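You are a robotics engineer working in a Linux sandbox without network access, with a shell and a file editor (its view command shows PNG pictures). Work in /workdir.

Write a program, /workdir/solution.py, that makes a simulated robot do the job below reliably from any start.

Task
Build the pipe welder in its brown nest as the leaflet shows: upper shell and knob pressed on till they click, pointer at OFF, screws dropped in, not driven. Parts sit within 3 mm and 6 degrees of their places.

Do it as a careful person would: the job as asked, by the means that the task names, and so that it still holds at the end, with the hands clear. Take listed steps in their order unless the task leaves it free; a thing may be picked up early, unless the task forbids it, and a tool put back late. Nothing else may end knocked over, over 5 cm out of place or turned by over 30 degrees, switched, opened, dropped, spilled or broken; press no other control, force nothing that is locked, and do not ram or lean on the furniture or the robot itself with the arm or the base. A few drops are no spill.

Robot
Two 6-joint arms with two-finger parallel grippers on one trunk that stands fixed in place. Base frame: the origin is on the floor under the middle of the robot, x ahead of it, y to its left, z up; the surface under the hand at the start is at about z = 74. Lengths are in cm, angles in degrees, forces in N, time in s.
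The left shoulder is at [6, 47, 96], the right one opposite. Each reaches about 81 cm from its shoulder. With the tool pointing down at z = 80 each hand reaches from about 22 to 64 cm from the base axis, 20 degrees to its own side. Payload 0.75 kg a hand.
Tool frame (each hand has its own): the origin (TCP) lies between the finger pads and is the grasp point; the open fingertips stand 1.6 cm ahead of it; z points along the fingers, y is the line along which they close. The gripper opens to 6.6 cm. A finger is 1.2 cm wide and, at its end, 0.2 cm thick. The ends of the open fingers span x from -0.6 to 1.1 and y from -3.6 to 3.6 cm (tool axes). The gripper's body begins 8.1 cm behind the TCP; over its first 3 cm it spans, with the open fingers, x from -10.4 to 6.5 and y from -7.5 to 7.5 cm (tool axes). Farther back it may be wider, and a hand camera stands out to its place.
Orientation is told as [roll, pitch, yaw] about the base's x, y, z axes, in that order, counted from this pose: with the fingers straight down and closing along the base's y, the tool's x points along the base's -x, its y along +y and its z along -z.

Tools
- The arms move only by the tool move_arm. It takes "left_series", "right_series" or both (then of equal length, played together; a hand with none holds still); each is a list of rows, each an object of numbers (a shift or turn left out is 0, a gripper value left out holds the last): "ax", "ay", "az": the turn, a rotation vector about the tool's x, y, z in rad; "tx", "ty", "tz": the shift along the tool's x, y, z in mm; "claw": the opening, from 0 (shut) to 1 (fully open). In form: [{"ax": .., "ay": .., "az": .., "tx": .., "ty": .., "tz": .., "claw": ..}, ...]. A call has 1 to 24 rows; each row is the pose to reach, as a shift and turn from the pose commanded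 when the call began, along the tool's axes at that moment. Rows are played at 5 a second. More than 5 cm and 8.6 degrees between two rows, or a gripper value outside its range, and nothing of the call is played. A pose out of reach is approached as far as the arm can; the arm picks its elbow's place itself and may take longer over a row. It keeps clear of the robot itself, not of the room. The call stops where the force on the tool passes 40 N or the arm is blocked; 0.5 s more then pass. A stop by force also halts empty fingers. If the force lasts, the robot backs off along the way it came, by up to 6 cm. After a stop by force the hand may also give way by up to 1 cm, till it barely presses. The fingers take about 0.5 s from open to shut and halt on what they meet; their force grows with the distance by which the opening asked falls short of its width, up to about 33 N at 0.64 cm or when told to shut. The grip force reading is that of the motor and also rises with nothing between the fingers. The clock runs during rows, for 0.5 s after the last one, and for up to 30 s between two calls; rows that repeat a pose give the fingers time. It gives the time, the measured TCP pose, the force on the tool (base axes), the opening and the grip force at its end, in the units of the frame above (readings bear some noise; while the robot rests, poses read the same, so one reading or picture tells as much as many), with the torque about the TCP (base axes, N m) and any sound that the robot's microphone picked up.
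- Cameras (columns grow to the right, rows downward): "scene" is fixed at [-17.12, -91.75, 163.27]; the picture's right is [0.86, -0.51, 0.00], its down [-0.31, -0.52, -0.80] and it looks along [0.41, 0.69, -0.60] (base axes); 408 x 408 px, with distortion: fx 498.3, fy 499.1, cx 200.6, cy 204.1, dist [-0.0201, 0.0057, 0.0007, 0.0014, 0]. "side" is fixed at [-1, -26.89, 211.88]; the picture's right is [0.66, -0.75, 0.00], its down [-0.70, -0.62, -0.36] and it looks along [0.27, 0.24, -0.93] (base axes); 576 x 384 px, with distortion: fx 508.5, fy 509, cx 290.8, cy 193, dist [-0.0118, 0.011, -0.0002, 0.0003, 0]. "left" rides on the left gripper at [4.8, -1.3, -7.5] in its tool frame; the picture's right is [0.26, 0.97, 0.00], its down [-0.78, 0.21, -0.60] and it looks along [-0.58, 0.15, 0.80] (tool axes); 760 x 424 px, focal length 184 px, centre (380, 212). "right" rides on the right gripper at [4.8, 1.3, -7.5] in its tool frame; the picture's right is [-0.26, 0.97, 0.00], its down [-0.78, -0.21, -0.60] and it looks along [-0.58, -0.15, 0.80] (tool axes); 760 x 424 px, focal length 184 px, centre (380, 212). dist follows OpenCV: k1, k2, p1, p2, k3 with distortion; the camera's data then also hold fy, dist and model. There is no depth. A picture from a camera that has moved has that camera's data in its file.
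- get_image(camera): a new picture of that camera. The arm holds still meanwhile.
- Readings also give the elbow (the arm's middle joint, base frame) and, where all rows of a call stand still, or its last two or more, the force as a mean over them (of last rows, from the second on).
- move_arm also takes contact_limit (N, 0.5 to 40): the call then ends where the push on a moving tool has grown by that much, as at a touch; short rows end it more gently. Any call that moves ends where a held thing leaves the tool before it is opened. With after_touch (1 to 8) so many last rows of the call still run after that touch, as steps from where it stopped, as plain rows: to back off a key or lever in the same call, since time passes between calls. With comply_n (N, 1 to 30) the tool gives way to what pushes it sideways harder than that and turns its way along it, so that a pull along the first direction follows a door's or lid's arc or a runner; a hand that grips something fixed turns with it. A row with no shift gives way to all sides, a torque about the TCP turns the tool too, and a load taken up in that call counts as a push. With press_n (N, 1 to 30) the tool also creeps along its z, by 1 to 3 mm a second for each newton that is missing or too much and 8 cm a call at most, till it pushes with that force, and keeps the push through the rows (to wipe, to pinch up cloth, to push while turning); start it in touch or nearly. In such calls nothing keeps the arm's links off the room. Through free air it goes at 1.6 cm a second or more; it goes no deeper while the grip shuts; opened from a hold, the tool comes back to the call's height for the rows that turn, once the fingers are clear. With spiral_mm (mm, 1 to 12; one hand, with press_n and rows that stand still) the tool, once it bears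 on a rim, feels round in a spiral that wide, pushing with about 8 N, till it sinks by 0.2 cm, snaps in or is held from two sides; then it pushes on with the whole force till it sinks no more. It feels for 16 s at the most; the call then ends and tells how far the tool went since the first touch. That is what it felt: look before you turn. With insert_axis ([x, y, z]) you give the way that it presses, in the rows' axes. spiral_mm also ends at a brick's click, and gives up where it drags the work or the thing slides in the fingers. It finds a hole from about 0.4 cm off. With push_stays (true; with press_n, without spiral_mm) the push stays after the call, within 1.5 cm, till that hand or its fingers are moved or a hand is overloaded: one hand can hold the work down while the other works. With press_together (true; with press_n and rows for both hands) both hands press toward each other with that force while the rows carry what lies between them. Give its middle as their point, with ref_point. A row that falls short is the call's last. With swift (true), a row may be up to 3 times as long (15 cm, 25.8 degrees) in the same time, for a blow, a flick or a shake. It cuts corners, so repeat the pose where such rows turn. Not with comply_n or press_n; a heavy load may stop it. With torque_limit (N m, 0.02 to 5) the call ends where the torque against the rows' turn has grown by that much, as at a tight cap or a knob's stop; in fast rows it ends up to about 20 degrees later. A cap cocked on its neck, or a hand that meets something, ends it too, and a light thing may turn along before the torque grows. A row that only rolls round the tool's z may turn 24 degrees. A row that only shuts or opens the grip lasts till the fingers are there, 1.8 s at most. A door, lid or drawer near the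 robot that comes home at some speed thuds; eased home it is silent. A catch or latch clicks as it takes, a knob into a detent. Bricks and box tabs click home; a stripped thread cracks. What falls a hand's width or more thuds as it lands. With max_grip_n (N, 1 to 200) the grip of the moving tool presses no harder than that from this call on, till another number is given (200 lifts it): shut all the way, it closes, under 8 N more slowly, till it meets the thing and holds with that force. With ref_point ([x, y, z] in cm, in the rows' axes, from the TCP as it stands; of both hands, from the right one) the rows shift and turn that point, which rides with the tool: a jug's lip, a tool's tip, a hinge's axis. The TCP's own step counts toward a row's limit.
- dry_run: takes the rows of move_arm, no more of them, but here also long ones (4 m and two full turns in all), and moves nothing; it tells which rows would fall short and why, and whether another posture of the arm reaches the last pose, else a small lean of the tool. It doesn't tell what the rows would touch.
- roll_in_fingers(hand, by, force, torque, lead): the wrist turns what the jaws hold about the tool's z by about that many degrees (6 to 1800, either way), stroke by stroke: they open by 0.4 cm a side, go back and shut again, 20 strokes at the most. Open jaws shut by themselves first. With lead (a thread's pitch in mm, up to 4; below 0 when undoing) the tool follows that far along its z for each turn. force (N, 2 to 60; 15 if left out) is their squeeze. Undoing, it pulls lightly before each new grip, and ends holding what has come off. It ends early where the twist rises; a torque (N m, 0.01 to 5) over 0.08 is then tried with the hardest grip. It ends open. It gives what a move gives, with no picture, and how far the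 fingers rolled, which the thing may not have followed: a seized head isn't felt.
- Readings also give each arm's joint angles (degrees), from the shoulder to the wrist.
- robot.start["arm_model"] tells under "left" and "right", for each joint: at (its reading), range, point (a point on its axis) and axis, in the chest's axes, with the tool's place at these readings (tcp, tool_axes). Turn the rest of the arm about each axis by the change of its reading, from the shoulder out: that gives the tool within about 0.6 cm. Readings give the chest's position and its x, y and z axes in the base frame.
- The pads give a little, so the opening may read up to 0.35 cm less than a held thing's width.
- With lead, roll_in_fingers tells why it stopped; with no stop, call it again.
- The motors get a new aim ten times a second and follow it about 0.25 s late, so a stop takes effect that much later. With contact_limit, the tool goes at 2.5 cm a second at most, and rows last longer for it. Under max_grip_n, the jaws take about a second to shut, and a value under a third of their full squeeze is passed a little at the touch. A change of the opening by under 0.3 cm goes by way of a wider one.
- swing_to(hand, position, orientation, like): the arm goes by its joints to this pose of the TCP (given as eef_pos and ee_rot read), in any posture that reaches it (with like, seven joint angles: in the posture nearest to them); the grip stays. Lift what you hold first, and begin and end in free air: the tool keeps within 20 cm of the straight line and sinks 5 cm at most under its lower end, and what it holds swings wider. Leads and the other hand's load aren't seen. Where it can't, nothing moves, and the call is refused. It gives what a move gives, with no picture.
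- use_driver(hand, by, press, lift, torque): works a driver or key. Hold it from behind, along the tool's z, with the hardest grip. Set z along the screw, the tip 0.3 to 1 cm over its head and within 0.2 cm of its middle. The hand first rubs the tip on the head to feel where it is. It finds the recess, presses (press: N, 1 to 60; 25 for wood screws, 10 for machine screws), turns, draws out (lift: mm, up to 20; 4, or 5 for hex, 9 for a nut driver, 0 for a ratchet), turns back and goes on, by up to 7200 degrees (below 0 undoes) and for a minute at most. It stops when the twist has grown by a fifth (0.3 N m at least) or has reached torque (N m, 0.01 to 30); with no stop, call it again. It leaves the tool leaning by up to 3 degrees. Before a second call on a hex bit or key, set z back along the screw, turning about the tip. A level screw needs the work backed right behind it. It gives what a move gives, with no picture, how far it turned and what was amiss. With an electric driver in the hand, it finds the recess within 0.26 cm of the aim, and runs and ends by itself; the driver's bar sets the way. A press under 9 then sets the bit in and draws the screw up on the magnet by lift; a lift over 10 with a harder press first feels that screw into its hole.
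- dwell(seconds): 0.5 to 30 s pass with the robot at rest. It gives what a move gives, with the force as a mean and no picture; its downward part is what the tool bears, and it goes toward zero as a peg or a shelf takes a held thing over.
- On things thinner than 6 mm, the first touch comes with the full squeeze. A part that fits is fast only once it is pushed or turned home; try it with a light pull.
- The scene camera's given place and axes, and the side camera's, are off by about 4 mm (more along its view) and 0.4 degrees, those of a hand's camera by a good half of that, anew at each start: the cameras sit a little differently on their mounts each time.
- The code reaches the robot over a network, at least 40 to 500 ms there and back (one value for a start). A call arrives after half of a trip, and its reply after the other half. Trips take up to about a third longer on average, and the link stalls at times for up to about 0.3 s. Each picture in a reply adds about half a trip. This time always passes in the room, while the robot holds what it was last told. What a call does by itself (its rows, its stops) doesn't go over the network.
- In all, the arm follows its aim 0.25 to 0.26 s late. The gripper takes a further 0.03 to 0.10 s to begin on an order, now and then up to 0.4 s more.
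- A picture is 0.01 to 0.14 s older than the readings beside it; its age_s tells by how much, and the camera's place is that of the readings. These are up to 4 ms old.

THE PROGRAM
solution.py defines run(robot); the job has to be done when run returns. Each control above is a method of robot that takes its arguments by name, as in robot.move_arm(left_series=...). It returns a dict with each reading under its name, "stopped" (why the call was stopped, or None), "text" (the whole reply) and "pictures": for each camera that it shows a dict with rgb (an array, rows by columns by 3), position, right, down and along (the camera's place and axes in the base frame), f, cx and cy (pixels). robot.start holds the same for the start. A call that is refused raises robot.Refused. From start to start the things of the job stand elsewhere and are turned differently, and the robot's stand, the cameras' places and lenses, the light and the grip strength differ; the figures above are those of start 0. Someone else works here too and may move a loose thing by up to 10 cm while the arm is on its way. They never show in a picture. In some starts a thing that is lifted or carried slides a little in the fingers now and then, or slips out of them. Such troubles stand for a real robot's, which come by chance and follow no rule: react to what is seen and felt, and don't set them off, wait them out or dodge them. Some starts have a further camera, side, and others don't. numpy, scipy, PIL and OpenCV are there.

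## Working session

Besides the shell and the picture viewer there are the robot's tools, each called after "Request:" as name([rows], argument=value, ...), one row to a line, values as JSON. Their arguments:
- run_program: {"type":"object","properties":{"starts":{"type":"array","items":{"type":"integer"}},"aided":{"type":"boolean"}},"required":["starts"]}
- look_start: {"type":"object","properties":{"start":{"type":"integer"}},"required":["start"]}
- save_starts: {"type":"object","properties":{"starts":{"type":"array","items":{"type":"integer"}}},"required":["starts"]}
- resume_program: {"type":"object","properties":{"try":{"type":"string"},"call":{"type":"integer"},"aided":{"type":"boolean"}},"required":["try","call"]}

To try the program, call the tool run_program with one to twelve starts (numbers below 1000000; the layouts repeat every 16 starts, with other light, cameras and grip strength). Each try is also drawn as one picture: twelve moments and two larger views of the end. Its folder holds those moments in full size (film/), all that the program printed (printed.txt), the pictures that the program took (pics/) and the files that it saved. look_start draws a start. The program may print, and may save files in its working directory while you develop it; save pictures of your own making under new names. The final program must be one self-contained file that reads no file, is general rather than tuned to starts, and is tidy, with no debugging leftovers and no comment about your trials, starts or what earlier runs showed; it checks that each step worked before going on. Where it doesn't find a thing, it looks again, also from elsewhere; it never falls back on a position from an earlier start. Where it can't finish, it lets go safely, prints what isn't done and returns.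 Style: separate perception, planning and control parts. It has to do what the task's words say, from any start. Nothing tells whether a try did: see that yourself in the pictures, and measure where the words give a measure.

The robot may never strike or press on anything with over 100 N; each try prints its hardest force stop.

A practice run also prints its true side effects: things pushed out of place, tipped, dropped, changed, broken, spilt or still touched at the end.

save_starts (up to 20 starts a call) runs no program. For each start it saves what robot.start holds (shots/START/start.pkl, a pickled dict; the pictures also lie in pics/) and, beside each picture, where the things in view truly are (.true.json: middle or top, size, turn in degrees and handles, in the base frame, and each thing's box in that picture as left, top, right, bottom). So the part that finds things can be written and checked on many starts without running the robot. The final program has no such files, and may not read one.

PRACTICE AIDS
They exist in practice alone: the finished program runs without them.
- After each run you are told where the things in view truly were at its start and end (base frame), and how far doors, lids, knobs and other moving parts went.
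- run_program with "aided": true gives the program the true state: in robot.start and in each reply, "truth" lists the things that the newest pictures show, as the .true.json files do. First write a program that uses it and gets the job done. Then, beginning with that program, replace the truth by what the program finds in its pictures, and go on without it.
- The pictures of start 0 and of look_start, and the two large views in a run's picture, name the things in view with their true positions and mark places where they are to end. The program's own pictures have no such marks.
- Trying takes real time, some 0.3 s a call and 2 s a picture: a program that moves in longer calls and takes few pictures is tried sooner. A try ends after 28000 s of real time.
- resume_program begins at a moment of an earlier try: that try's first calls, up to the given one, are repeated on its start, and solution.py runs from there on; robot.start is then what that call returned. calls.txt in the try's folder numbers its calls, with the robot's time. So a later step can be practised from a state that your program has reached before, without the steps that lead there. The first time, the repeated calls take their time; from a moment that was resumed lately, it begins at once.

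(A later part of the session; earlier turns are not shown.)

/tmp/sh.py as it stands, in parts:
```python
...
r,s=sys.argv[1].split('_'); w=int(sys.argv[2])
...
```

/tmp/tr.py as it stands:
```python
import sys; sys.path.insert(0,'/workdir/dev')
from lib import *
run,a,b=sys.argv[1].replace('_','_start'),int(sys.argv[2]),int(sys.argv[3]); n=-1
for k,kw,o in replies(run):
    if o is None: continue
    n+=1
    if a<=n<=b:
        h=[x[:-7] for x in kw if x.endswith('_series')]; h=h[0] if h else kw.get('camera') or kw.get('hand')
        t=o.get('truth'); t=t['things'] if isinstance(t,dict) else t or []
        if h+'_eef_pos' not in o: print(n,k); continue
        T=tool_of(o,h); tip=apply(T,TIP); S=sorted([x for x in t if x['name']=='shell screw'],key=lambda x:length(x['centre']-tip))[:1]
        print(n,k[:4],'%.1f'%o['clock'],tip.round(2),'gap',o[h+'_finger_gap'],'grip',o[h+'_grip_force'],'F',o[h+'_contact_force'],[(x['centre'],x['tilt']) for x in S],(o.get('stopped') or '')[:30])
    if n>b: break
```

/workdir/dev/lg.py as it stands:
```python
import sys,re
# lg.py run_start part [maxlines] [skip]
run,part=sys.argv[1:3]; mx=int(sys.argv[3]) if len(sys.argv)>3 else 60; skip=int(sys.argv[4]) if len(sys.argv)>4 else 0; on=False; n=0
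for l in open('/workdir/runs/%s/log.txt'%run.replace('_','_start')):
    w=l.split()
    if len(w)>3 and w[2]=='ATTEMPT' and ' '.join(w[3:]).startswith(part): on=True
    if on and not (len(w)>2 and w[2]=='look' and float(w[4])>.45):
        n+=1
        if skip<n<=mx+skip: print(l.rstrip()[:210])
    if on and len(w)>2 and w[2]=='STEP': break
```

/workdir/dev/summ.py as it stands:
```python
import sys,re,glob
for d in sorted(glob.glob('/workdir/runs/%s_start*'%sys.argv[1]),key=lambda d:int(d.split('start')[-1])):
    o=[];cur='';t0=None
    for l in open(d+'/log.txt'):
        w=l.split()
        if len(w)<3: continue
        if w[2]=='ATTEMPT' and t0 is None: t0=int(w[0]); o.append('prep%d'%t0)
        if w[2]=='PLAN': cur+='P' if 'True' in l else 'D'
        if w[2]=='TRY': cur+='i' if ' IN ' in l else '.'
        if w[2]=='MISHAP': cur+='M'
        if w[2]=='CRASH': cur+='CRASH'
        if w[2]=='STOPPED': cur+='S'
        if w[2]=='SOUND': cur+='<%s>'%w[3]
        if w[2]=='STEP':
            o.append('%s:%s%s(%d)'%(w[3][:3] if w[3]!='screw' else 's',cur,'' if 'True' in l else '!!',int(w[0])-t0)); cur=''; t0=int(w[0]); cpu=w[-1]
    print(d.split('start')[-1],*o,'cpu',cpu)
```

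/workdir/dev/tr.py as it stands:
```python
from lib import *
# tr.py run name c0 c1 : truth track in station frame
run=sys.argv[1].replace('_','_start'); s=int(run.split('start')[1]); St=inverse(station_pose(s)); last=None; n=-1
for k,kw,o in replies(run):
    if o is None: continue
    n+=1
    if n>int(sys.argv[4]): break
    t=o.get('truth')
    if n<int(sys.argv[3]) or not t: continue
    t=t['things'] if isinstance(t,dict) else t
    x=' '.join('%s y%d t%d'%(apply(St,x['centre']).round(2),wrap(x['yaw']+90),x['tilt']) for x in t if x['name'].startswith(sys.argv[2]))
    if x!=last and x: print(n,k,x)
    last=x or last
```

```bash
cd /workdir && for s in 47 48 51; do echo == $s; python dev/lg.py 031_$s "dial" 70 | grep -v "measure lower\|wiggle" | cut -c1-170; done
```

```text
== 47
157 c85 ATTEMPT dial thermostat 0
173 c91 close dial thermostat sc 2.1 q 0.46 sup 0.49 [0.5 0.4 0.0|-0.0 -0.1 2.3] lean 0 #18
173 c91 PLAN dial thermostat right 1.90 8 0 True 11.04
176 c93 measure dial thermostat 0.51 202 [0.0 -0.3 -0.0|0.1 -0.1 -0.5] #19
185 c97 near dial thermostat 3.70 [0.20 0.12 0.29] 2.00
188 c99 grip dial thermostat 1.90 24.30 2.80
190 c101 held dial thermostat 0.44 199 [-0.0 0.0 -0.4|-0.2 -0.3 0.1]  #20
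194 c103 held dial thermostat 0.40 198 [-0.0 -0.0 -0.0|0.1 -0.1 -0.0]  #22
203 c109 TRY dial thermostat IN (0.5 -0.4 -3.4 F2)
203 c110 held dial thermostat 0.49 153 [-0.2 -0.0 -0.2|-0.1 -0.5 0.0]  #23
203 c110 in (0.5 -0.3 -3.1 F2) 1.91
212 c115 down (-0.7 1.0 -4.2 F11)
213 c117 held dial thermostat 0.51 192 [-0.7 -0.0 0.1|-0.0 -0.7 0.0] other 0.40 #25
225 c124 TRY dial thermostat IN (0.2 1.9 -0.1 F5) (0.7 -0.5 -3.6 F4)
225 c125 held dial thermostat 0.53 130 [-0.0 -0.0 -0.1|0.2 -1.9 -0.1]  #26
225 c125 in (0.7 -0.5 -3.5 F4) 3.99
233 c129 down (-0.6 0.9 -4.1 F12)
234 c131 held dial thermostat 0.47 191 [-0.4 -0.0 -0.2|0.1 -0.7 -0.1]  #28
246 c137 TRY dial thermostat IN (1.2 -0.8 0.5 F5) (0.3 -0.4 -4.8 F2)
246 c138 held dial thermostat 0.51 131 [0.2 0.0 0.0|-0.0 0.0 -0.1]  #29
246 c138 in (0.2 -0.6 -4.8 F2) 2.02
254 c143 down (-0.5 0.2 -4.8 F7)
256 c145 held dial thermostat 0.48 195 [-0.2 -0.0 -0.0|0.1 -0.3 -0.1]  #31
264 c151 TRY dial thermostat IN (0.5 0.3 -3.9 F3)
264 c152 held dial thermostat 0.52 130 [0.2 0.0 0.1|-0.0 0.0 -0.1]  #32
264 c152 in (0.4 0.1 -4.0 F3) 2.60
272 c157 down (-0.8 1.0 -4.0 F10)
274 c159 held dial thermostat 0.44 193 [-0.3 0.0 -0.1|-0.1 -0.2 -0.1]  #34
288 c166 TRY dial thermostat no (0.4 -0.3 0.8 F5) (-0.7 -0.7 -0.9 F8) (-0.1 0.7 -1.1 F7)
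289 c168 held dial thermostat 0.50 193 [-0.1 -0.1 -0.0|0.1 -0.0 0.1]  #36
301 c175 TRY dial thermostat IN (-0.7 0.2 0.4 F5) (0.2 0.1 -3.9 F2)
301 c176 held dial thermostat 0.52 132 [0.3 0.0 0.1|-0.0 0.5 -0.1]  #37
301 c176 in (0.2 -0.2 -4.1 F2) 1.81
310 c181 down (-0.1 0.7 -4.0 F10)
310 c181 MISHAP the dial thermostat doesn't go in
310 c181 ATTEMPT dial thermostat 1
323 c189 open 3.10 3.10 0.10 -0.50
333 c194 close dial thermostat sc 1.7 q 0.36 sup 0.50 [-0.1 0.5 -0.1|-0.0 -0.1 0.8] lean 0 #38
333 c194 PLAN dial thermostat right 1.90 0 0 True 14.99
336 c196 measure dial thermostat 0.42 213 [0.1 -0.6 -0.0|-0.0 -0.1 -0.5] #39
344 c200 near dial thermostat 3.70 [0.01 -0.11 0.08] 2.20
347 c202 grip dial thermostat 1.90 23.60 4.40
349 c204 look right 0.45 629 [0.0 -0.0 -0.3|-0.0 0.0 0.0]
349 c204 held dial thermostat 0.30 209 [0.1 -0.0 0.0|-0.0 -0.3 0.0]  #40
354 c206 held dial thermostat 0.37 206 [0.8 -0.0 0.3|0.8 -1.1 0.1]  #42
369 c214 TRY dial thermostat no (0.2 0.2 4.2 F5) (-0.3 -1.7 -1.1 F6) (-0.9 0.2 -0.8 F5)
370 c216 held dial thermostat 0.32 194 [-1.6 -0.1 -0.6|0.2 -6.9 -0.0]  #44
== 48
164 c84 ATTEMPT dial thermostat 0
179 c89 close dial thermostat sc 2.2 q 0.54 sup 0.44 [0.2 -0.2 0.1|-0.2 -0.0 -0.3] lean 0 #18
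179 c89 PLAN dial thermostat right 1.90 0 0 True 12.58
184 c91 measure dial thermostat 0.50 211 [0.0 0.2 -0.0|-0.0 0.1 -0.2] #19
188 c93 near dial thermostat 3.70 [-0.08 0.03 0.06] 1.90
191 c95 grip dial thermostat 1.89 31.40 3.10
194 c97 held dial thermostat 0.32 193 [-0.1 0.0 -0.1|0.1 -0.2 -0.1]  #20
198 c99 held dial thermostat 0.42 189 [-0.1 0.0 -0.1|-0.0 -0.2 -0.0]  #22
210 c105 TRY dial thermostat no (0.3 -0.8 -0.4 F6) (0.0 -0.7 -0.3 F5)
212 c107 held dial thermostat 0.41 192 [-0.1 0.0 -0.1|0.2 -1.0 0.0]  #24
229 c116 TRY dial thermostat IN (-0.6 0.8 0.4 F5) (-0.7 0.1 -1.5 F8) (0.4 -1.4 -3.6 F2)
229 c117 held dial thermostat 0.37 132 [-0.1 -0.0 -0.1|-0.1 -1.3 0.0]  #25
229 c117 in (0.4 -1.4 -3.4 F2) 3.62
238 c122 down (-0.9 0.0 -4.2 F8)
240 c124 held dial thermostat 0.39 185 [-0.3 0.0 -0.1|0.2 -1.1 -0.0]  #27
252 c130 TRY dial thermostat no (0.5 0.2 1.3 F5) (-2.7 -1.7 1.2 F5)
254 c132 held dial thermostat 0.39 187 [-0.4 0.0 -0.2|-0.2 -1.3 -0.0]  #29
266 c139 TRY dial thermostat IN (0.1 0.8 -0.1 F6) (0.8 -1.5 -4.0 F3)
266 c140 held dial thermostat 0.44 134 [-0.8 0.0 -0.6|0.3 -3.8 -0.0] other 0.29 #30
266 c140 in (0.7 -0.6 -3.4 F3) 5.79
276 c145 down (-0.8 0.5 -4.1 F11)
277 c147 held dial thermostat 0.39 187 [-0.1 0.0 -0.0|0.0 -0.1 -0.0]  #32
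277 c147 MISHAP the dial thermostat has turned in the fingers
277 c147 ATTEMPT dial thermostat 1
291 c154 open 3.10 3.09 0.00 0.40
301 c159 close dial thermostat sc 1.6 q 0.39 sup 0.43 [0.4 0.7 -0.0|-0.1 0.1 3.3] lean 0 #33
301 c159 PLAN dial thermostat right 1.90 0 0 True 15.21
305 c161 measure dial thermostat 0.40 207 [-0.3 -0.2 0.0|0.0 -0.0 -0.6] #34
313 c165 near dial thermostat 3.70 [0.04 -0.12 -0.09] 0.90
317 c167 grip dial thermostat 1.89 30.60 2.80
319 c169 held dial thermostat 0.24 191 [-0.2 0.0 -0.4|0.0 -0.3 0.1]  #35
324 c171 held dial thermostat 0.37 195 [0.5 0.1 0.2|-0.2 -0.1 0.1]  #37
338 c179 TRY dial thermostat IN (-0.5 -1.7 3.4 F5) (0.6 -1.8 -4.3 F3)
338 c180 held dial thermostat 0.40 135 [-0.5 -0.1 -0.3|-0.1 -3.0 -0.1]  #38
338 c180 in (0.6 -1.2 -4.0 F3) 1.07
347 c185 down (0.2 -0.8 -4.8 F10)
349 c187 held dial thermostat 0.42 187 [-0.1 0.0 -0.1|0.4 -0.4 0.1]  #40
360 c194 TRY dial thermostat IN (-0.0 1.5 2.3 F5) (-0.6 -0.6 -4.0 F2)
360 c195 held dial thermostat 0.38 128 [-0.2 -0.1 -0.1|0.3 -1.0 0.1]  #41
360 c195 in (-0.6 -0.5 -3.9 F2) 3.05
370 c200 down (-1.3 1.2 -5.0 F12)
371 c202 held dial thermostat 0.41 180 [0.2 -0.1 0.1|0.1 1.7 0.0]  #43
382 c209 TRY dial thermostat IN (0.6 -0.9 2.9 F6) (0.1 -0.8 -3.7 F1)
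382 c210 held dial thermostat 0.36 158 [0.1 -0.0 0.1|0.2 0.5 -0.0]  #44
382 c210 in (0.1 -0.9 -3.8 F1) 2.64
386 c212 down (-0.7 -1.0 -6.2 F10)
389 c214 open 2.26 2.29 0.10 -0.70
394 c219 standing dial thermostat sc 0.6 q 0.31 sup 0.33 [0.3 0.5 0.2|0.2 0.3 -0.1] True #45
394 c219 TRUTH dial thermostat [-0.03 0.07 0.06] yaw 0 tilt 0
== 51
155 c81 ATTEMPT dial thermostat 0
169 c86 close dial thermostat sc 1.9 q 0.37 sup 0.51 [0.2 0.2 -0.0|0.2 -0.0 0.5] lean 0 #18
169 c86 PLAN dial thermostat right 1.90 -8 0 True 10.21
172 c88 measure dial thermostat 0.54 223 [-0.2 -0.2 0.0|-0.0 0.1 -0.4] #19
177 c90 near dial thermostat 3.70 [-0.00 0.06 0.11] 2.20
180 c92 grip dial thermostat 1.88 32.90 6.00
182 c94 held dial thermostat 0.53 273 [0.0 -0.1 0.1|0.2 -0.1 -0.2]  #20
191 c97 held dial thermostat 0.43 271 [0.2 0.1 0.0|0.0 0.2 0.1]  #22
205 c105 TRY dial thermostat IN (0.2 -0.4 0.1 F7) (0.6 -0.6 -4.6 F1)
205 c106 held dial thermostat 0.40 246 [0.1 0.0 -0.1|-0.1 0.7 0.3]  #23
205 c106 in (0.7 -0.4 -4.5 F1) 2.98
210 c110 down (-0.7 0.8 -6.7 F7)
213 c112 open 2.26 2.26 15.70 0.90
213 c113 STOPPED stopped in row 2 (right hand): the held thing left the tool; the commanded pose is now the measured one
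213 c113 MISHAP stopped in row 2 (right hand): the held thing left the tool; the commanded pose is now the measured one
213 c113 ATTEMPT dial thermostat 1
228 c121 standing dial thermostat sc 0.2 q 0.25 sup 0.13 [-0.6 -0.3 -0.1|-0.2 0.4 -0.1] False #24
237 c127 look right 0.35 526 [0.0 0.0 0.0|0.0 0.0 0.0]
241 c131 found lamp keeper sc 0.7 q 0.37 sup 0.33 [8.99 -16.04 0.60] yaw 110 lean 0 #25
241 c131 found shaft bush sc 1.0 q 0.68 sup 0.55 [0.77 8.42 0.59] yaw 0 lean 0 #26
288 c159 look right 0.37 542 [0.0 0.0 0.0|0.0 0.0 0.0]
295 c165 found heater unit sc 38.2 q 0.59 sup 0.63 [-21.88 9.28 1.97] yaw 105 lean 11 #27
295 c165 found upper shell sc 15.6 q 0.68 sup 0.27 [24.57 -9.95 0.95] yaw -100 lean 0 #28
295 c165 found shaft bush sc 0.9 q 0.63 sup 0.54 [0.75 8.43 0.59] yaw 0 lean 0 #29
295 c165 found blue capacitor sc 0.5 q 0.51 sup 0.30 [36.84 -3.56 0.98] yaw 139 lean 0 #30
295 c165 found mains inlet sc 0.9 q 0.49 sup 0.38 [17.08 13.92 0.75] yaw 12 lean 0 #31
365 c199 found heater unit sc 38.3 q 0.59 sup 0.62 [-21.88 9.28 1.99] yaw 105 lean 11 #32
365 c199 found upper shell sc 24.4 q 0.71 sup 0.39 [24.64 -9.92 1.03] yaw -100 lean 1 #33
365 c199 found lamp keeper sc 1.0 q 0.44 sup 0.41 [8.99 -15.99 0.60] yaw 105 lean 0 #34
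365 c199 found blue capacitor sc 1.6 q 0.86 sup 0.58 [36.88 -3.62 0.99] yaw 139 lean 0 #35
365 c199 found rocker switch sc 2.2 q 0.66 sup 0.43 [28.00 25.81 0.75] yaw -11 lean 0 #36
365 c199 found mains inlet sc 1.6 q 0.77 sup 0.49 [17.08 13.93 0.75] yaw 12 lean 0 #37
365 c199 found pointer knob sc 1.8 q 0.61 sup 0.46 [34.59 5.41 1.40] yaw -93 lean 0 #38
365 c199 TRUTH dial thermostat [27.40 -9.05 0.85] yaw -151 tilt 83
365 c199 STEP dial thermostat False cpu 92.72
```

```bash
cd /workdir && python dev/summ.py 029 | cut -c1-330; sed 's/x\[.name.\]==.shell screw./x["name"]==sys.argv[4]/' /tmp/tr.py > /tmp/tr2.py; python /tmp/tr2.py 031_51 104 116 "dial thermostat" | cut -c1-170;  python /tmp/tr2.py 031_47 108 117 "dial thermostat" | cut -c1-170; python /tmp/tr2.py 031_48 115 124 "dial thermostat" | cut -c1-170; sed -n '/^class Kind/,$p' src/b_shapes.py
```

```text
44 prep78 low:DPi(126) red:Pi(29) gre:Pi(27) lam:Pi(52) mic:P.i(58) dia:Pi(53) sha:Pii(62) ter:PMDPi(115) blu:Pi(53) roc:Pi(50) mai:DDPi(144) hea:Pi(60) upp:PiPiPiP.iPi<snap>(453) poi:Piii<snap>(92) s:MMMMMMM!!(68) s:P.i(53) s:P.i(46) s:P.i.....i..iSMPM!!(290) s:Pi(41) cpu 146.37
45 prep92 low:Pi(86) red:Pi(44) gre:Pi(39) lam:Pi(58) mic:P.i(74) dia:Pi(75) sha:DPi(114) ter:Pi(94) blu:DPi(105) roc:Pi(62) mai:Pi(56) hea:Pi(64) upp:Pi<snap>(71) poi:Pi<snap>(55) s:P.............i(223) s:Pii.........iiiMMMMMM!!(289) s:Pi.i..i.........iMiiii(330) cpu 124.04
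46 prep76 low:PMDPi(133) red:Pi(31) gre:Pi(31) lam:Pi(58) mic:P...i(69) dia:Pi(52) sha:Pi(40) ter:P.i(63) blu:Pi(58) roc:Pi(50) mai:Pi(47) hea:P..MPi(135) upp:PiPi<snap>(153) poi:Pi<snap>(39) s:P.i(48) s:P.i(48) s:P.iii(80) s:P...........i.iiiM.........i.MM!!(453) s:Pi........SM!!(238) cpu 134.10
47 prep78 low:Pi(72) red:Pi(40) gre:Pi(34) lam:Pi(60) mic:Pi(38) dia:P.i.i..MPi(206) sha:Pi(49) ter:P.ii(71) blu:Pi(50) roc:Pi(53) mai:Pi(44) hea:P..MSMPi(148) upp:Pi<snap>(94) poi:Pi<snap>(41) s:Pi(42) s:PSMP.iMM(107) s:Pi.......i(132) s:P...iMMM!!(238) s:P......MMMMMMM!!(162) cpu 117.45
48 prep84 low:Pi(83) red:Pi(47) gre:Pi(35) lam:PMPi(113) mic:P.....i(112) dia:Pi(53) sha:Pi(48) ter:Pi(58) blu:Piii(91) roc:Pi(59) mai:Pi(56) hea:P.i(86) upp:Pi<snap>(71) poi:Pi<snap>(50) s:P....i(93) s:PMMMSMMMM!!(82) s:P.....i(104) s:P.i(58) s:P............MMMMMMM!!(238) cpu 120.45
49 prep77 low:DPi(131) red:Pi(32) gre:Pi(31) lam:Pi(52) mic:Pi(42) dia:DP.i(102) sha:Pi(47) ter:P...i(88) blu:DDP.i(163) roc:Pi(51) mai:Pi(44) hea:P.MPi(112) upp:Pi<snap>(60) poi:Pi<snap>(45) s:Pi(42) s:Pi(36) s:P..i(63) s:P..i(53) s:Pi(34) cpu 110.32
50 prep82 low:Pi(88) red:Pi(38) gre:Pi(34) lam:Pi(50) mic:P.i(47) dia:P.i(75) sha:Pi(42) ter:Pi(47) blu:Pi(57) roc:Pi(53) mai:PMP.i(113) hea:Pi(56) upp:PiPi<snap>(178) poi:Pi<snap>(46) s:Pi(43) s:Pi(36) s:Pi(54) s:P..ii(79) s:P.i(56) cpu 96.55
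51 prep83 low:PMPi(93) red:Pi(41) gre:Pi(31) lam:Pi(64) mic:P...i(90) dia:Pi(127) sha:Pi(53) ter:P....i(109) blu:Pi(58) roc:Pi(54) mai:Pi(56) hea:Pi(73) upp:P.i<snap>(65) poi:Pi<snap>(41) s:P.i(57) s:Pi(48) s:PSM!!(144) s:Pi(41) s:PSMPi(96) cpu 122.58
52 prep79 low:DPi(125) red:Pi(35) gre:Pi(27) lam:P.i(72) mic:P................M...i(274) dia:Pi(52) sha:Pi(47) ter:Pi(57) blu:P.i(72) roc:DPi(93) mai:P..ii(104) hea:P...MDP..MPi(315) upp:PiP.i<snap>(186) poi:Pi<snap>(44) s:MMMMMMM!!(78) s:MMMMMP.......MM!!(177) s:P...MMM!!(243) cpu 147.91
53 prep83 low:DMDPi(150) red:Pi(30) gre:Pi(36) lam:P.i(72) mic:P.i(52) dia:Pi(53) sha:PMPi(75) ter:Pi(46) blu:P..i(87) roc:Pi(59) mai:Pi(58) hea:Pi(79) upp:Pi<snap>(92) poi:PMPi<snap>(82) s:MMMMMMM!!(77) s:MMMMMMM!!(81) s:P...iP.i.....i..iiiiMMMMM!!(355) cpu 122.18
54 prep77 low:Pi(75) red:Pi(35) gre:Pi(30) lam:Pi(47) mic:Pi(36) dia:P.i(73) sha:Pi(45) ter:Pi(43) blu:Pi(46) roc:Pi(45) mai:P......MPi(176) hea:Pi(59) upp:Pi<snap>(63) poi:Pi<snap>(37) s:P............iiiiMiii(278) s:P....i(80) s:P...i(73) s:Pii.......i.i(127) s:Pi(30) cpu 94.11
55 prep87 low:Pi(81) red:Pi(37) gre:Pi(30) lam:P.i(70) mic:Pi(49) dia:Pi(59) sha:Pi(55) ter:P....i(111) blu:Pi(53) roc:Pi(56) mai:P.i(66) hea:Pi(55) upp:Pi<snap>(125) poi:Pi<snap>(52) s:Pi(47) s:P.i(60) s:P..i(61) s:P.....iiiMMM!!(306) s:P......MMM!!(275) cpu 122.16
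104 move 202.0 [36.62  3.04 76.76] gap 1.88 grip 32.9 F [-4.4, -7.3, 6.3] [([36.8, 3.7, 78.3], 2)] 
105 move 205.4 [36.61  3.   76.29] gap 1.88 grip 33.3 F [-1.8, -3.1, 0.9] [([36.7, 3.6, 77.8], 2)] 
106 get_image
107 move 207.2 [36.65  3.05 76.25] gap 1.88 grip 32.7 F [0.4, 0.8, 2.1] [([36.8, 3.7, 77.8], 3)] 
108 move 208.4 [36.69  3.08 76.07] gap 1.88 grip 33.4 F [-0.8, -2.9, 4.7] [([36.8, 3.7, 77.6], 3)] 
109 move 209.5 [36.7   3.09 76.07] gap 1.88 grip 32.3 F [-4.2, -9.0, 6.8] [([36.8, 3.7, 77.6], 3)] 
110 move 210.4 [36.73  3.13 76.07] gap 1.88 grip 33.0 F [-1.1, -2.3, 7.4] [([36.8, 3.8, 77.6], 3)] 
111 move 211.2 [36.73  3.13 76.06] gap 1.88 grip 32.8 F [3.6, 7.7, 5.6] [([36.8, 3.8, 77.6], 3)] 
112 move 213.0 [36.69  3.04 75.98] gap 2.26 grip 15.7 F [2.3, 5.2, 0.9] [([36.9, 3.6, 77.5], 0)] 
113 move 213.9 [36.68  3.04 75.93] gap 2.34 grip 4.5 F [-0.5, -0.6, -0.5] [([36.9, 3.7, 77.5], 0)] stopped in row 2 (right hand):
114 move 215.0 [36.68  3.04 75.93] gap 2.66 grip 0.0 F [-1.2, -3.0, 0.0] [([36.9, 3.7, 77.5], 0)] 
115 move 217.2 [36.91  3.53 82.17] gap 2.66 grip 0.1 F [2.3, 3.2, -4.2] [([37.2, 4.2, 83.7], 2)] 
116 swin 218.1 [36.91  3.5  82.22] gap 2.66 grip 0.1 F [0.9, -0.2, -1.3] [([37.2, 4.2, 83.8], 2)] 
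108 move 202.6 [41.06 -1.12 76.56] gap 1.9 grip 24.0 F [-0.1, -0.2, 2.0] [([41.9, -1.2, 78.2], 2)] 
109 move 203.5 [41.02 -1.25 76.18] gap 1.9 grip 23.3 F [-3.1, -5.8, 2.3] [([41.9, -1.3, 77.8], 3)] 
110 get_image
111 move 204.9 [41.07 -1.17 76.09] gap 1.9 grip 23.8 F [-1.4, -2.2, 3.1] [([42.0, -1.3, 77.7], 2)] 
112 move 206.1 [41.11 -1.12 76.06] gap 1.9 grip 23.6 F [1.3, 0.6, 13.8] [([42.0, -1.2, 77.7], 2)] 
113 move 208.1 [41.12 -1.13 76.07] gap 1.9 grip 24.2 F [1.2, 1.9, 13.3] [([42.0, -1.2, 77.7], 2)] 
114 move 210.1 [41.11 -1.13 76.07] gap 1.9 grip 23.6 F [-6.3, -7.6, 8.8] [([42.0, -1.2, 77.7], 2)] 
115 move 212.1 [41.15 -1.14 76.07] gap 1.9 grip 24.5 F [4.4, 5.5, 10.7] [([42.0, -1.2, 77.7], 2)] 
116 move 213.7 [41.1  -1.23 77.1 ] gap 1.9 grip 23.9 F [0.0, 0.7, -4.9] [([42.0, -1.3, 78.7], 2)] 
117 get_image
115 move 228.4 [41.21 -1.1  76.28] gap 1.89 grip 30.8 F [-2.0, -4.6, 2.5] [([41.6, -1.3, 78.0], 5)] 
116 move 229.5 [41.22 -1.12 76.11] gap 1.89 grip 31.3 F [-3.2, -4.8, 1.9] [([41.7, -1.3, 77.8], 5)] 
117 get_image
118 move 231.3 [41.27 -1.09 76.  ] gap 1.89 grip 31.4 F [-5.3, -7.1, 5.6] [([41.7, -1.3, 77.7], 5)] 
119 move 232.6 [41.3  -1.05 76.  ] gap 1.89 grip 30.8 F [-2.2, -2.6, 10.7] [([41.7, -1.3, 77.7], 6)] 
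120 move 234.7 [41.33 -1.02 76.03] gap 1.89 grip 30.9 F [-1.1, -1.2, 11.0] [([41.7, -1.3, 77.7], 6)] 
121 move 236.8 [41.36 -0.99 76.03] gap 1.89 grip 31.3 F [0.8, 2.5, 11.3] [([41.8, -1.2, 77.7], 6)] 
122 move 238.9 [41.35 -0.99 76.04] gap 1.89 grip 30.4 F [-4.4, -4.1, 7.7] [([41.8, -1.2, 77.7], 6)] 
123 move 240.6 [41.31 -0.99 77.03] gap 1.89 grip 31.0 F [2.0, 1.2, -4.1] [([41.7, -1.2, 78.7], 6)] 
124 get_image
class Kind:
    """What the leaflet says of a part, and how it can be held.

    seat: its place in the lower shell's frame. entry: the height over the seat at which it begins to go in.
    turns: how many turns about its axis look alike. grips: the fingertips' middle, the direction in which
    they close (a yaw) and the width between them. spare: grips that serve only to set it down elsewhere.
    bite: where a grip's point lies from the fingertips, in the tool's axes. flips: whether both its ends are alike.
    home: its stand in the station's frame, if it has one. nose: the point that has to find the way in.
    slant: how far a part without a chamfer is tipped, so that one edge goes in first.
    drop: how far over its seat it may be let go. buttons: the points at which it is pressed till it clicks.
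    crown: the point at which it is pressed if it sticks on the way down. weight: what the hand feels of it, in N.
    sure: the height over the seat at which it is surely in.
    """

    def __init__(self, shape, seat, entry, turns, grips, spare=(), home=None, nose=(0, 0, 0), slant=0.0, drop=0.0,
                 buttons=(), crown=None, bite=(0, 0, 0), flips=False, weight=0.0, sure=None):
        self.shape, self.seat, self.entry, self.turns = SHAPES[shape], flat_pose(*seat), entry, turns
        self.grips, self.spare, self.slant, self.drop, self.buttons = grips, list(spare), slant, drop, buttons
        self.crown, self.bite, self.flips, self.weight = crown, np.array(bite, float), flips, weight
        self.home, self.nose = None if home is None else flat_pose(*home), np.array(nose, float)
        self.low, self.high = self.shape.corners().min(0), self.shape.corners().max(0)
        self.middle = (self.low + self.high) / 2
        self.radius = length(self.high - self.low) / 2
        self.footprint = 0.6 * np.sort(self.high - self.low)[1:].prod()
        self.big, self.screw, self.stem = self.radius > 4, shape == "screw", shape.endswith("indicator")
        self.sure, self.stands = sure or entry - 0.35, home is None
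        self.skin = self.shape.skin(0.5 if self.big else 0.2)
        self.colours = self.shape.main_colours()

    def alike(self, flipped=False):
        """The turns after which the part looks the same; if flipped, also those that swap its ends."""
        turns = [turn("z", 360 * k / self.turns) for k in range(self.turns)]
        flip = pose(self.middle) @ turn("x", 180) @ pose(-self.middle)
        return turns + [flip @ other for other in turns if flipped and self.flips]

    def offset(self, place, other):
        """How a pose of the part lies from another: sideways, upward, and turned."""
        shift = apply(place, self.middle) - apply(other, self.middle)
        return length(shift[:2]), shift[2], min(angle_between(place @ alike, other) for alike in self.alike(True))

    def sides(self):
        """The ways in which the part can lie, upright first, each with how many turns then look alike."""
        if self.big:
            return [(pose(), 1)]
        yaws = {1: (0, 90, 180, 270), 2: (0, 90)}.get(self.turns, (0,))
        return ([(pose(), self.turns)] + [(turn("x", 90) @ turn("z", yaw), 1) for yaw in yaws]
                + [(turn("x", 180), self.turns)] * (not self.flips))


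ROUND = 24
SHELL_IN_NEST = flat_pose(8.245, 0.0, 1.04)
STEM_GRIP = [((0, 0, 1.95), 0, 0.42)]
KINDS = {
    "lower shell": Kind("lower shell", (0, 0, 0), 0.9, 1,
                        [((-0.2, 2.74, 1.0), 90, 3.55), ((-4.86, -1.6, 1.0), 0, 4.37)]),
    "red indicator": Kind("red indicator", (-3.92, 2.15, 0), 0.79, ROUND, STEM_GRIP, home=(28.2, 3.5, 0.8), drop=0.2),
    "green indicator": Kind("green indicator", (-3.92, 3.48, 0), 0.79, ROUND, STEM_GRIP, home=(23.6, 3.5, 0.8), drop=0.2),
    "lamp keeper": Kind("lamp keeper", (-3.92, 2.815, 0.83), 2.0, 2, [((0, 0, 0.45), 0, 1.2)],
                        [((0, 0, 0.5), 90, 2.6)], drop=0.4),
    "mica shield": Kind("mica shield", (-5.98, 2.81, FLOOR), 1.12, 2, [((0, 0, 1.9), 0, 0.19)],
                        [((0, 0, 1.6), 90, 3.16)], home=(34.95, 14.2, 0.6), slant=2.5, drop=0.1, flips=True),
    "dial thermostat": Kind("dial thermostat", (-4.955, -2.275, FLOOR), 0.76, 1, [((0, -0.5, 0.95), 0, 1.9)],
                            [((0, -0.49, 2.6), yaw, 0.6) for yaw in range(0, 180, 30)], slant=2.5),
    "shaft bush": Kind("shaft bush", (-4.955, -2.765, 1.8), 2.65, ROUND, [((0, 0, 0.45), 0, 1.4)], drop=1.2,
                       flips=True),
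    "terminal block": Kind("terminal block", (-0.64, 2.7, FLOOR), 0.65, 2,
                           [((0, 0, 1.05), 0, 1.58), ((0, 0, 1.5), 90, 2.18)], slant=3, crown=(0, 0, 1.98)),
    "blue capacitor": Kind("blue capacitor", (1.2, 2.7, FLOOR), 0.67, 2,
                           [((0, 0, 1.3), 90, 1.76), ((0, 0, 1.45), 0, 0.76)], slant=4, flips=True,
                           crown=(0, 0, 1.96)),
    "rocker switch": Kind("rocker switch", (3.42, 4.22, 1.2, 90), 0.66, 1,
                          [((-0.5, 0, 0.8), 90, 1.88), ((-0.15, 0, 0.8), 0, 1.82)], crown=(0.1, 0, 1.29)),
    "mains inlet": Kind("mains inlet", (6.5, 2.485, 1.2), 0.66, 1,
                        [((0.01, 0, 0.6), 0, 1.48), ((-0.36, 0, 0.8), 90, 1.88)], crown=(0.2, 0, 1.29)),
    "heater unit": Kind("heater unit", (-15.0, 2.81, 0.03), 1.26, 1, [((2.6, 0, 1.7), 90, 5.38)], nose=(8.4, 0, 0.6),
                        crown=(5.7, 0, 3.48), weight=2.0, sure=0.24),
    "upper shell": Kind("upper shell", (0, 0, 1.89), 0.8, 1,
                        [((-0.3, 2.74, 0.45), 90, 3.55), ((-4.86, -1.6, 0.45), 0, 4.37)], nose=(-2.5, 0.5, 0), drop=0.15,
                        buttons=[(-3.3, 1.8, 1.91), (0.5, 3.2, 1.91), (-4.9, -1.0, 1.91), (-5.2, 3.0, 1.91)]),
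    "pointer knob": Kind("pointer knob", (-4.955, -2.775, 3.85), 0.65, 1, [((0, 0, 1.1), 90, 0.56)]
                         + [((0, 0, 0.35), yaw, 2.6) for yaw in (0, 45, 90, 135)], buttons=[(0, 0, 1.6)]),
}
KINDS.update({"screw %d" % (number + 1): Kind("screw", hole + (1.86,), 1.95, ROUND, [((0, 0, 2.56), 0, 0.55)],
                                              home=(3.5 * (number - 2), 13.52, 0.4), drop=0.7,
                                              bite=(-0.25, 0, -0.55))
              for number, hole in enumerate(SCREW_HOLES)})
```

```bash
cd /workdir && cat src/db_evidence.py; sed -n '/^class Scene/,$p' src/d_scene.py; cat /tmp/sh.py
```

```text
def mismatch(rgb, colour, dimmest, brightest, palest, tolerance):
    """How badly pixels fit a colour, from 0 to 1, when that may show dimmer, brighter or paler."""
    colour = np.asarray(colour, np.float32)
    level, own_level = rgb.mean(-1), colour.mean(-1) + 1e-3
    tint, own_tint = rgb - level[..., None], colour - own_level[..., None]
    strength = np.einsum("...k,...k->...", own_tint, own_tint) + 1e-3
    light = np.clip(level / own_level, dimmest, brightest)
    share = np.clip(np.einsum("...k,...k->...", tint, own_tint) / strength, palest * light, 1.15 * light)
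    tint = tint - share[..., None] * own_tint
    spread = 4 + tolerance * (0.1 * level + light * np.sqrt(strength))
    misses = np.einsum("...k,...k->...", tint, tint) / spread ** 2 + ((level - light * own_level) / (4 + 0.04 * level)) ** 2
    return np.minimum(misses / 9, 1)


class Evidence:
    """A view with its light evened out, and how little each of its pixels looks like the bare ground."""

    def __init__(self, view, ground):
        self.view = view
        expected, walls = ground.picture(view)
        known = expected.any(2)
        self.valid = (view.hidden == 0) & (view.on_level(view.pixels(), BENCH_Z)[..., 0] > BENCH_NEAR_EDGE)
        expected = np.where(known[..., None], cv2.GaussianBlur(expected, (0, 0), 0.7), np.float32(BENCH))
        rgb = cv2.GaussianBlur(view.rgb.astype(np.float32), (0, 0), 0.6)
        sample = (known & self.valid)[::4, ::4]
        if sample.any():
            rgb /= np.median((rgb / (expected + 1))[::4, ::4][sample], axis=0) + 0.01
        ratio = rgb[::4, ::4].mean(2) / (expected[::4, ::4].mean(2) + 1)
        weight = sample * (1 - mismatch(rgb[::4, ::4], expected[::4, ::4], 0.5, 1.4, 0.6, 0.1)) + np.float32(0.02)
        light = cv2.GaussianBlur(weight * np.where(weight > 0.1, ratio, 1), (0, 0), 5) / cv2.GaussianBlur(weight, (0, 0), 5)
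        rgb /= cv2.resize(light, rgb.shape[1::-1])[..., None]
        dimmest = 0.8 - 0.55 * cv2.dilate(walls.astype(np.uint8), np.ones((7, 7), np.uint8)).astype(np.float32)
        surprise = np.min([mismatch(rgb, np.roll(expected, shift, (0, 1)), dimmest, 1.05, 0.72, 0.1)
                           for shift in ((0, 0), (1, 1), (1, -1), (-1, 1), (-1, -1))], 0)
        self.rgb, self.surprise = rgb.astype(np.float16), np.where(known, surprise, 0.6).astype(np.float16)

    def hide(self, solid, margin):
        self.valid &= self.view.mask(solid, margin) == 0

    def gain(self, where, colour):
        """How much better than the ground a part's colour explains some pixels, from -1 to 1."""
        rgb = self.rgb[where].astype(np.float32)
        misses = mismatch(rgb, colour, 0.6, 1.25 + 30 / np.mean(colour), 0.45, 0.17)
        return (self.surprise[where] - PART_HANDICAP - (1 - PART_HANDICAP) * misses) * self.valid[where]

    def worth(self, points):
        """The pixels of some points, and how well the view shows them."""
        view = self.view
        pixels, sight = view.project(points), view.eye - points
        columns, rows = np.moveaxis(np.clip(np.rint(pixels), 0, view.size - 1).astype(int), -1, 0)
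        distance = np.linalg.norm(sight, axis=-1)
        shown = view.usable(pixels) & self.valid[rows, columns] & (view.local(points)[..., 2] > 2)
        return (rows, columns), shown * (sight[..., 2].clip(0) / distance * 20 / distance) ** 2


PART_HANDICAP = 0.12
LOOK_ALIKE = ["lamp keeper", "rocker switch", "mains inlet", "pointer knob"]


class Patch:
    """The piece of a view round a point, against which poses of parts are scored by their colours."""

    def __init__(self, evidence, point, radius):
        self.evidence, self.view = evidence, evidence.view
        depth = self.view.local(point)[2]
        self.pixel_area = depth ** 3 / length(point - self.view.eye) / self.view.focal.prod()
        corners = self.view.project(point + radius * np.array(list(itertools.product((-1, 1), (-1, 1), (-0.4, 0.6)))))
        self.low, self.high = (np.clip(edge, 0, self.view.size).astype(int) for edge in (corners.min(0), corners.max(0)))
        self._gains = {}

    def gains(self, colour):
        if colour not in self._gains:
            window = np.s_[self.low[1]:self.high[1], self.low[0]:self.high[0]]
            self._gains[colour] = np.pad(self.evidence.gain(window, colour), 1)
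        return self._gains[colour]

    def scores(self, solid, shifts, others=None, samples=500):
        """For each shift of a solid, the area that it explains better than the ground; and its area in view."""
        view = self.view
        corners = view.project(solid.corners())
        low, high = np.maximum(corners.min(0), self.low), np.minimum(corners.max(0), self.high)
        if (high <= low).any():
            return np.zeros(len(shifts)), 0.0
        stride = max(0.7, np.sqrt((high - low).prod() / samples))
        pixels = np.stack(np.meshgrid(*[np.arange(a + stride / 2, b, stride) for a, b in zip(low, high)]), -1).reshape(-1, 2)
        faces, _ = cast(solid if others is None else solid + others, view.eye, view.rays(pixels))
        own = (faces >= 0) & (faces < len(solid.faces))
        pixels, faces = pixels[own], faces[own]
        centre = solid.corners().mean(0)
        moves = view.project(centre + shifts) - view.project(centre) - self.low + 1
        colours = solid.colours[faces] * np.where(solid.normals[faces, 2:] > 0.5, 1.0, 0.6)
        totals = np.zeros(len(shifts))
        for colour in set(map(tuple, colours)):
            gains = self.gains(colour)
            cells = np.clip(np.rint(pixels[(colours == colour).all(1), None] + moves), 0, np.array(gains.shape[::-1]) - 1)
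            totals += gains[cells[..., 1].astype(int), cells[..., 0].astype(int)].sum(0)
        area = stride ** 2 * self.pixel_area
        return totals * area, view.usable(pixels).sum() * area

    def red_area(self, point, radius):
        """The area of red within a radius of a point that the ground doesn't account for."""
        window = np.s_[self.low[1]:self.high[1], self.low[0]:self.high[0]]
        rgb = self.evidence.rgb[window].astype(np.float32)
        red = rgb[..., 0] - rgb[..., 1:].max(-1) > 0.22 * rgb.sum(-1) + 8
        rows, columns = np.nonzero(red & (self.evidence.surprise[window] > 0.5))
        offsets = np.c_[columns, rows] + self.low - self.view.project(point)
        return self.pixel_area * np.sum(np.sum(offsets ** 2, 1) * self.pixel_area < radius ** 2)


def grid_of_shifts(reach, step):
    steps = np.arange(-round(reach / step), round(reach / step) + 1) * step
    return np.array([(x, y, 0) for x in steps for y in steps])


class Finding:
    """A pose of a part. quality is the share of its area that its colours explain; score weighs in its edges."""

    def __init__(self, name, fit, explained, area, likelihood):
        self.name, self.fit, self.place, self.area = name, fit, fit.place, area
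        self.quality = explained / max(area, 0.1)
        self.score = likelihood * (max(explained, 0) + 0.15 * area) * fit.credit
        self.plausible = self.score > max(0.13 * area, 0.15 * KINDS[name].footprint)


class Spot:
    """A point on the bench where something lies, with the views that show it best."""

    def __init__(self, point, evidences, ground, backdrop, radius, count=3):
        self.point, self.ground, self.backdrop = point, ground, backdrop
        ring = point + np.r_[[(0, 0, 0)], np.c_[circle(0, 0, 0.45 * radius, 6), np.ones(6)]]
        worths = [(evidence.worth(ring)[1], evidence) for evidence in evidences]
        worths = sorted([(worth.mean() * (worth > 0).mean() ** 2, evidence) for worth, evidence in worths],
                        key=lambda item: -item[0])
        self.patches = [Patch(evidence, point, 1.6 * radius) for worth, evidence in worths[:count]
                        if worth > 0.12 * worths[0][0]]

    def best_shift(self, kind, place, shifts, samples=500, others=None):
        totals, areas = zip(*[patch.scores(kind.shape.moved(place), shifts, others, samples) for patch in self.patches])
        totals = np.mean(totals, 0)
        return float(totals.max()), shifted(place, shifts[totals.argmax()]), float(np.mean(areas))

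    def rest(self, kind, rotation, point, bias=(0, 0, 0)):
        return settle(kind, shifted(rotation, point - apply(rotation, kind.middle)), self.ground, np.asarray(bias))

    def identify(self, name):
        """The pose of a part that explains the spot best."""
        kind = KINDS[name]
        wide, fine = (grid_of_shifts(4.0, 0.5), grid_of_shifts(0.6, 0.2)) if kind.big else (
            grid_of_shifts(1.2, 0.2), grid_of_shifts(0.3, 0.1))
        rough = []
        for number, (side, turns) in enumerate(kind.sides()):
            for yaw in np.arange(0, 360 / turns, 12 if kind.big else 20):
                rotation = turn("z", yaw) @ side
                flat = shifted(rotation, self.point - apply(rotation, kind.middle))
                flat = shifted(flat, (self.point[2] - SPOT_HEIGHT - apply(flat, kind.skin)[:, 2].min()) * UP)
                score, place, _ = self.best_shift(kind, flat, wide, 300)
                rough.append((score * likelihood_of(side), number, rotation, apply(place, kind.middle)))
        rough.sort(key=lambda item: -item[0])
        kept = [item for rank, item in enumerate(rough) if item[0] > 0.6 * rough[0][0] and
                sum(other[1] == item[1] for other in rough[:rank]) < (2 if item[1] else 6)][:12] or rough[:1]
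        findings = []
        for _, number, rotation, point in kept:
            starts = []
            for bias in np.r_[[(0, 0, 0)], np.c_[circle(0, 0, 0.25 * kind.radius, 4), np.zeros(4)]]:
                place = self.rest(kind, rotation, point, bias)
                if all(angle_between(place, other) > 4 for other in starts):
                    starts.append(place)
            place = max((self.best_shift(kind, start, fine) for start in starts), key=lambda item: item[0])[1]
            findings.append(self.refine(name, place, angle_between(place, rotation) > 1.5, likelihood_of(rotation)))
        return max(findings, key=lambda finding: finding.score)

    def refine(self, name, place, tipped, likelihood=1.0):
        kind = KINDS[name]
        loose = (4 if kind.big else 8) if tipped else 0.7
        prior = carried(belief([0.4, 0.4, 0.15 if tipped else 0.04], [loose, loose, 10]),
                        place[:3, 3] - apply(place, kind.middle))
        fit = Fit([patch.view for patch in self.patches], kind.shape, place, prior, self.backdrop,
                  (10, 6, 3, 2) if kind.big else (4, 3, 2), 5.0 if kind.big else 2.5)
        score, _, area = self.best_shift(kind, fit.place, np.zeros((1, 3)), 1500)
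        if name in LOOK_ALIKE:
            red = np.mean([patch.red_area(apply(fit.place, kind.middle), 1.3) for patch in self.patches])
            likelihood *= np.interp(red, (0.01, 0.06), (0.85, 1.4) if name == "rocker switch" else (1.0, 0.7))
        return Finding(name, fit, score, area, likelihood)

    def standing(self, name, place):
        """The pose of a part that should stand in its seat or its holder, but may lean or have stuck on the way."""
        kind = KINDS[name]
        middle, floor = apply(place, kind.middle), apply(place, kind.skin)[:, 2].min()
        foot = middle * [1, 1, 0] + (floor + 0.5) * UP
        leans = [(0, 0)] + [axis for lean in ((4, 9) if kind.big else (11, 22, 33)) for axis in circle(0, 0, lean, 8)]
        rough = []
        for lean, lift in itertools.product(leans, (0.0, 0.45, 0.9)):
            tipped = pose(foot, spin(np.radians([*lean, 0]))) @ pose(-foot) @ place
            tipped = shifted(tipped, (floor + lift - apply(tipped, kind.skin)[:, 2].min()) * UP)
            rough.append(self.best_shift(kind, tipped, grid_of_shifts(0.1, 0.1), 300, self.backdrop))

        def finding(start, shift, turning, likelihood):
            prior = carried(belief(shift, turning), start[:3, 3] - apply(start, kind.middle))
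            fit = Fit([patch.view for patch in self.patches], kind.shape, start, prior, self.backdrop,
                      (6, 4, 3, 2) if kind.big else (4, 3, 2), 3.0 if kind.big else 2.0)
            score, _, area = self.best_shift(kind, fit.place, np.zeros((1, 3)), 1500, self.backdrop)
            found = Finding(name, fit, score, area, likelihood)
            found.score = likelihood * fit.support * (1.5 + found.quality)
            found.plausible = fit.support + 0.4 * max(found.quality, 0) > 0.27 and not (
                kind.screw and found.quality < -0.1)
            return found

        stuck = [finding(start, 0.12, 4.0, 0.78) for _, start, _ in sorted(rough[1:], key=lambda item: -item[0])[:4]]
        return max([finding(place, 0.1, 2.0, 1.0)] + stuck, key=lambda found: found.score)


SPOT_HEIGHT = 0.6


def likelihood_of(side):
    """Parts mostly stand upright, and seldom on their heads."""
    return float(np.interp(lean_of(side), (0, 90, 180), (1.0, 0.88, 0.7)))


class Stock:
    """Finds the loose parts in some views."""

    CELL = 0.25

    def __init__(self, scene, views, names):
        fixed = [(BENCH_TOP + STATION).moved(scene.station)] + scene.solids(without=names)
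        self.scene, self.ground = scene, Relief(scene.station, fixed)
        self.backdrop = join([BENCH_TOP.moved(scene.station), PLATES.moved(scene.station)])
        self.evidences = [Evidence(view, self.ground) for view in views]
        self.hide((LEAFLET + block(-21.5, 21.5, 4, 20, 0, 0.3, WHITE)).moved(scene.leaflet), 5)
        x, y = np.meshgrid(np.arange(-58, 48, self.CELL), np.arange(-21, 38, self.CELL))
        self.points = apply(scene.station, np.stack([x, y, 0 * x], -1))
        below = self.ground.height(self.points.reshape(-1, 3), 0.0)[0].reshape(x.shape)
        self.points[..., 2] += cv2.morphologyEx(below, cv2.MORPH_OPEN, np.ones((11, 11), np.uint8)) + SPOT_HEIGHT

    def hide(self, solid, margin=3):
        for evidence in self.evidences:
            evidence.hide(solid, margin)

    def chart(self, colours):
        """For each point of the bench, how clearly the views show one of some colours there."""
        total, weight = np.zeros(self.points.shape[:2]), 0.05
        for evidence in self.evidences:
            (rows, columns), worth = evidence.worth(self.points)
            odd = (evidence.surprise[rows, columns] > 0.15) & (worth > 0)
            where = rows[odd], columns[odd]
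            total[odd] += worth[odd] * np.max([evidence.gain(where, shade * np.array(colour)).clip(0)
                                               for colour in colours for shade in (1.0, 0.6)], 0)
            weight = weight + worth
        return total / weight

    def peaks(self, name, count, near=None, reach=0.0):
        """The points at which a part's colours show best."""
        kind = KINDS[name]
        chart = cv2.GaussianBlur(self.chart(kind.colours), (0, 0), 0.28 * kind.radius / self.CELL)
        if near is not None:
            chart[np.linalg.norm(self.points - near, axis=2) > reach] = 0
        found = []
        while len(found) < count and chart.max() > (0.02 if not found else max(0.02, 0.12 * found[0][0])):
            point = self.points[np.unravel_index(chart.argmax(), chart.shape)]
            found.append((chart.max(), point))
            chart[np.linalg.norm(self.points - point, axis=2) < 1.1 * kind.radius] = 0
        return found

    def spot(self, point, radius):
        return Spot(point, self.evidences, self.ground, self.backdrop, radius)

    def assign(self, names, near=None, reach=0.0, expected=None):
        """The findings that share out the spots among some parts so as to explain the most. One may be expected."""
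        points, findings = [], {}
        for row, name in enumerate(names):
            radius = KINDS[name].radius
            for _, point in self.peaks(name, 2 if KINDS[name].big else 4, near, reach):
                finding = self.spot(point, radius).identify(name)
                middle = apply(finding.place, KINDS[name].middle)
                column = next((k for k, other in enumerate(points) if length((other - middle)[:2]) < 0.8 * radius), len(points))
                points[column:column + 1] = points[column:column + 1] or [middle]
                if finding.plausible and finding.score > getattr(findings.get((row, column)), "score", 0):
                    findings[row, column] = finding
        scores = np.zeros((len(names), len(points)))
        for cell, finding in findings.items():
            scores[cell] = finding.score * (1.3 if finding.name == expected else 1.0)
        return {names[row]: findings[row, column] for row, column in zip(*linear_sum_assignment(-scores))
                if (row, column) in findings}

    def take(self, names, near=None, reach=0.0):
        """Finds some parts, the big ones first."""
        found = self.assign([name for name in names if KINDS[name].big], near, reach)
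        for finding in found.values():
            self.hide(KINDS[finding.name].shape.moved(finding.place))
        return {**found, **self.assign([name for name in names if not KINDS[name].big], near, reach)}
class Scene:
    """Where the station and the parts are, as far as that is known."""

    def __init__(self, station):
        self.station = station
        self.leaflet = station @ flat_pose(-2, 18, 0)
        self.places = {name: station @ kind.home for name, kind in KINDS.items() if kind.home is not None}
        self.seated = []

    def shell(self):
        return self.places["lower shell"] if "lower shell" in self.seated else self.station @ SHELL_IN_NEST

    def seat(self, name):
        return (self.station @ SHELL_IN_NEST if name == "lower shell" else self.shell()) @ KINDS[name].seat

    def seat_part(self, name, place=None):
        """Notes a part as seated. If its place was measured, all that is built moves with it."""
        self.places[name] = self.seat(name)
        self.seated += [] if name in self.seated else [name]
        if place is not None:
            self.places.update({other: place @ inverse(KINDS[name].seat) @ KINDS[other].seat for other in self.seated})

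    def loose(self):
        """The parts that lie about, or whose places aren't known."""
        return [name for name, kind in KINDS.items() if name not in self.seated and not self.at_home(name)]

    def at_home(self, name):
        home = KINDS[name].home
        return home is not None and name in self.places and length((self.station @ home - self.places[name])[:3, 3]) < 0.6

    def in_seat(self, name):
        """Whether a part sits in its seat. One with a catch rests a little high until it is pressed."""
        kind = KINDS[name]
        aside, lift, turned = kind.offset(self.places[name], self.seat(name))
        return aside < 0.28 and lift < (0.45 if kind.buttons else 0.28) and turned < (6 if kind.big else 9)

    def over_seat(self, name):
        """Whether a part has gone part of the way into its seat."""
        aside, lift, turned = KINDS[name].offset(self.places[name], self.seat(name))
        return aside < 0.45 and lift < 1.6 and turned < (13 if KINDS[name].big else 22)

    def stands(self, name):
        """The poses in which something holds a part: its seat, and its holder if it has one."""
        return [self.seat(name)] + ([] if KINDS[name].home is None else [self.station @ KINDS[name].home])

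    def middle(self, name):
        return apply(self.places[name], KINDS[name].middle)

    def solids(self, without=(), near=None, radius=12.0):
        return [KINDS[name].shape.moved(place) for name, place in self.places.items() if name not in without
                and (near is None or length(self.middle(name) - near) < radius + KINDS[name].radius)]

    def backdrop(self, without=(), near=None, radius=6.0):
        """What may stand before or behind a part."""
        return join([(BENCH_TOP + STATION).moved(self.station)] + self.solids(without, near, radius))

    def relief(self, without=()):
        return Relief(self.station, [STATION.moved(self.station), LEAFLET_ROOM.moved(self.leaflet)]
                      + self.solids(without))
import sys,cv2,numpy as np
r,s=sys.argv[1].split('_'); w=int(sys.argv[2])
ims=[cv2.resize(cv2.imread(f'/workdir/runs/{r}_start{s}/fits/{int(n):03d}.jpg'),(360,360)) for n in sys.argv[3:]]
while len(ims)%w: ims.append(ims[0]*0)
cv2.imwrite('/workdir/v/a.png',np.vstack([np.hstack(ims[i:i+w]) for i in range(0,len(ims),w)]))
```

```bash
cd /workdir && python /tmp/sh.py 031_53 4 55 56 65 74 75 76 && cp v/a.png v/b.png && python /tmp/sh.py 031_48 3 64 65 66 && cp v/a.png v/c.png && python /tmp/sh.py 031_49 3 89 90 101 && python - <<'E'
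import cv2,numpy as np
ims=[cv2.imread('/workdir/v/%s.png'%n) for n in 'bca']; W=max(i.shape[1] for i in ims)
o=np.vstack([np.pad(i,((0,0),(0,W-i.shape[1]),(0,0))) for i in ims]); print(o.shape); cv2.imwrite('/workdir/v/a.png',o)
E
```

```text
(1440, 1440, 3)
```

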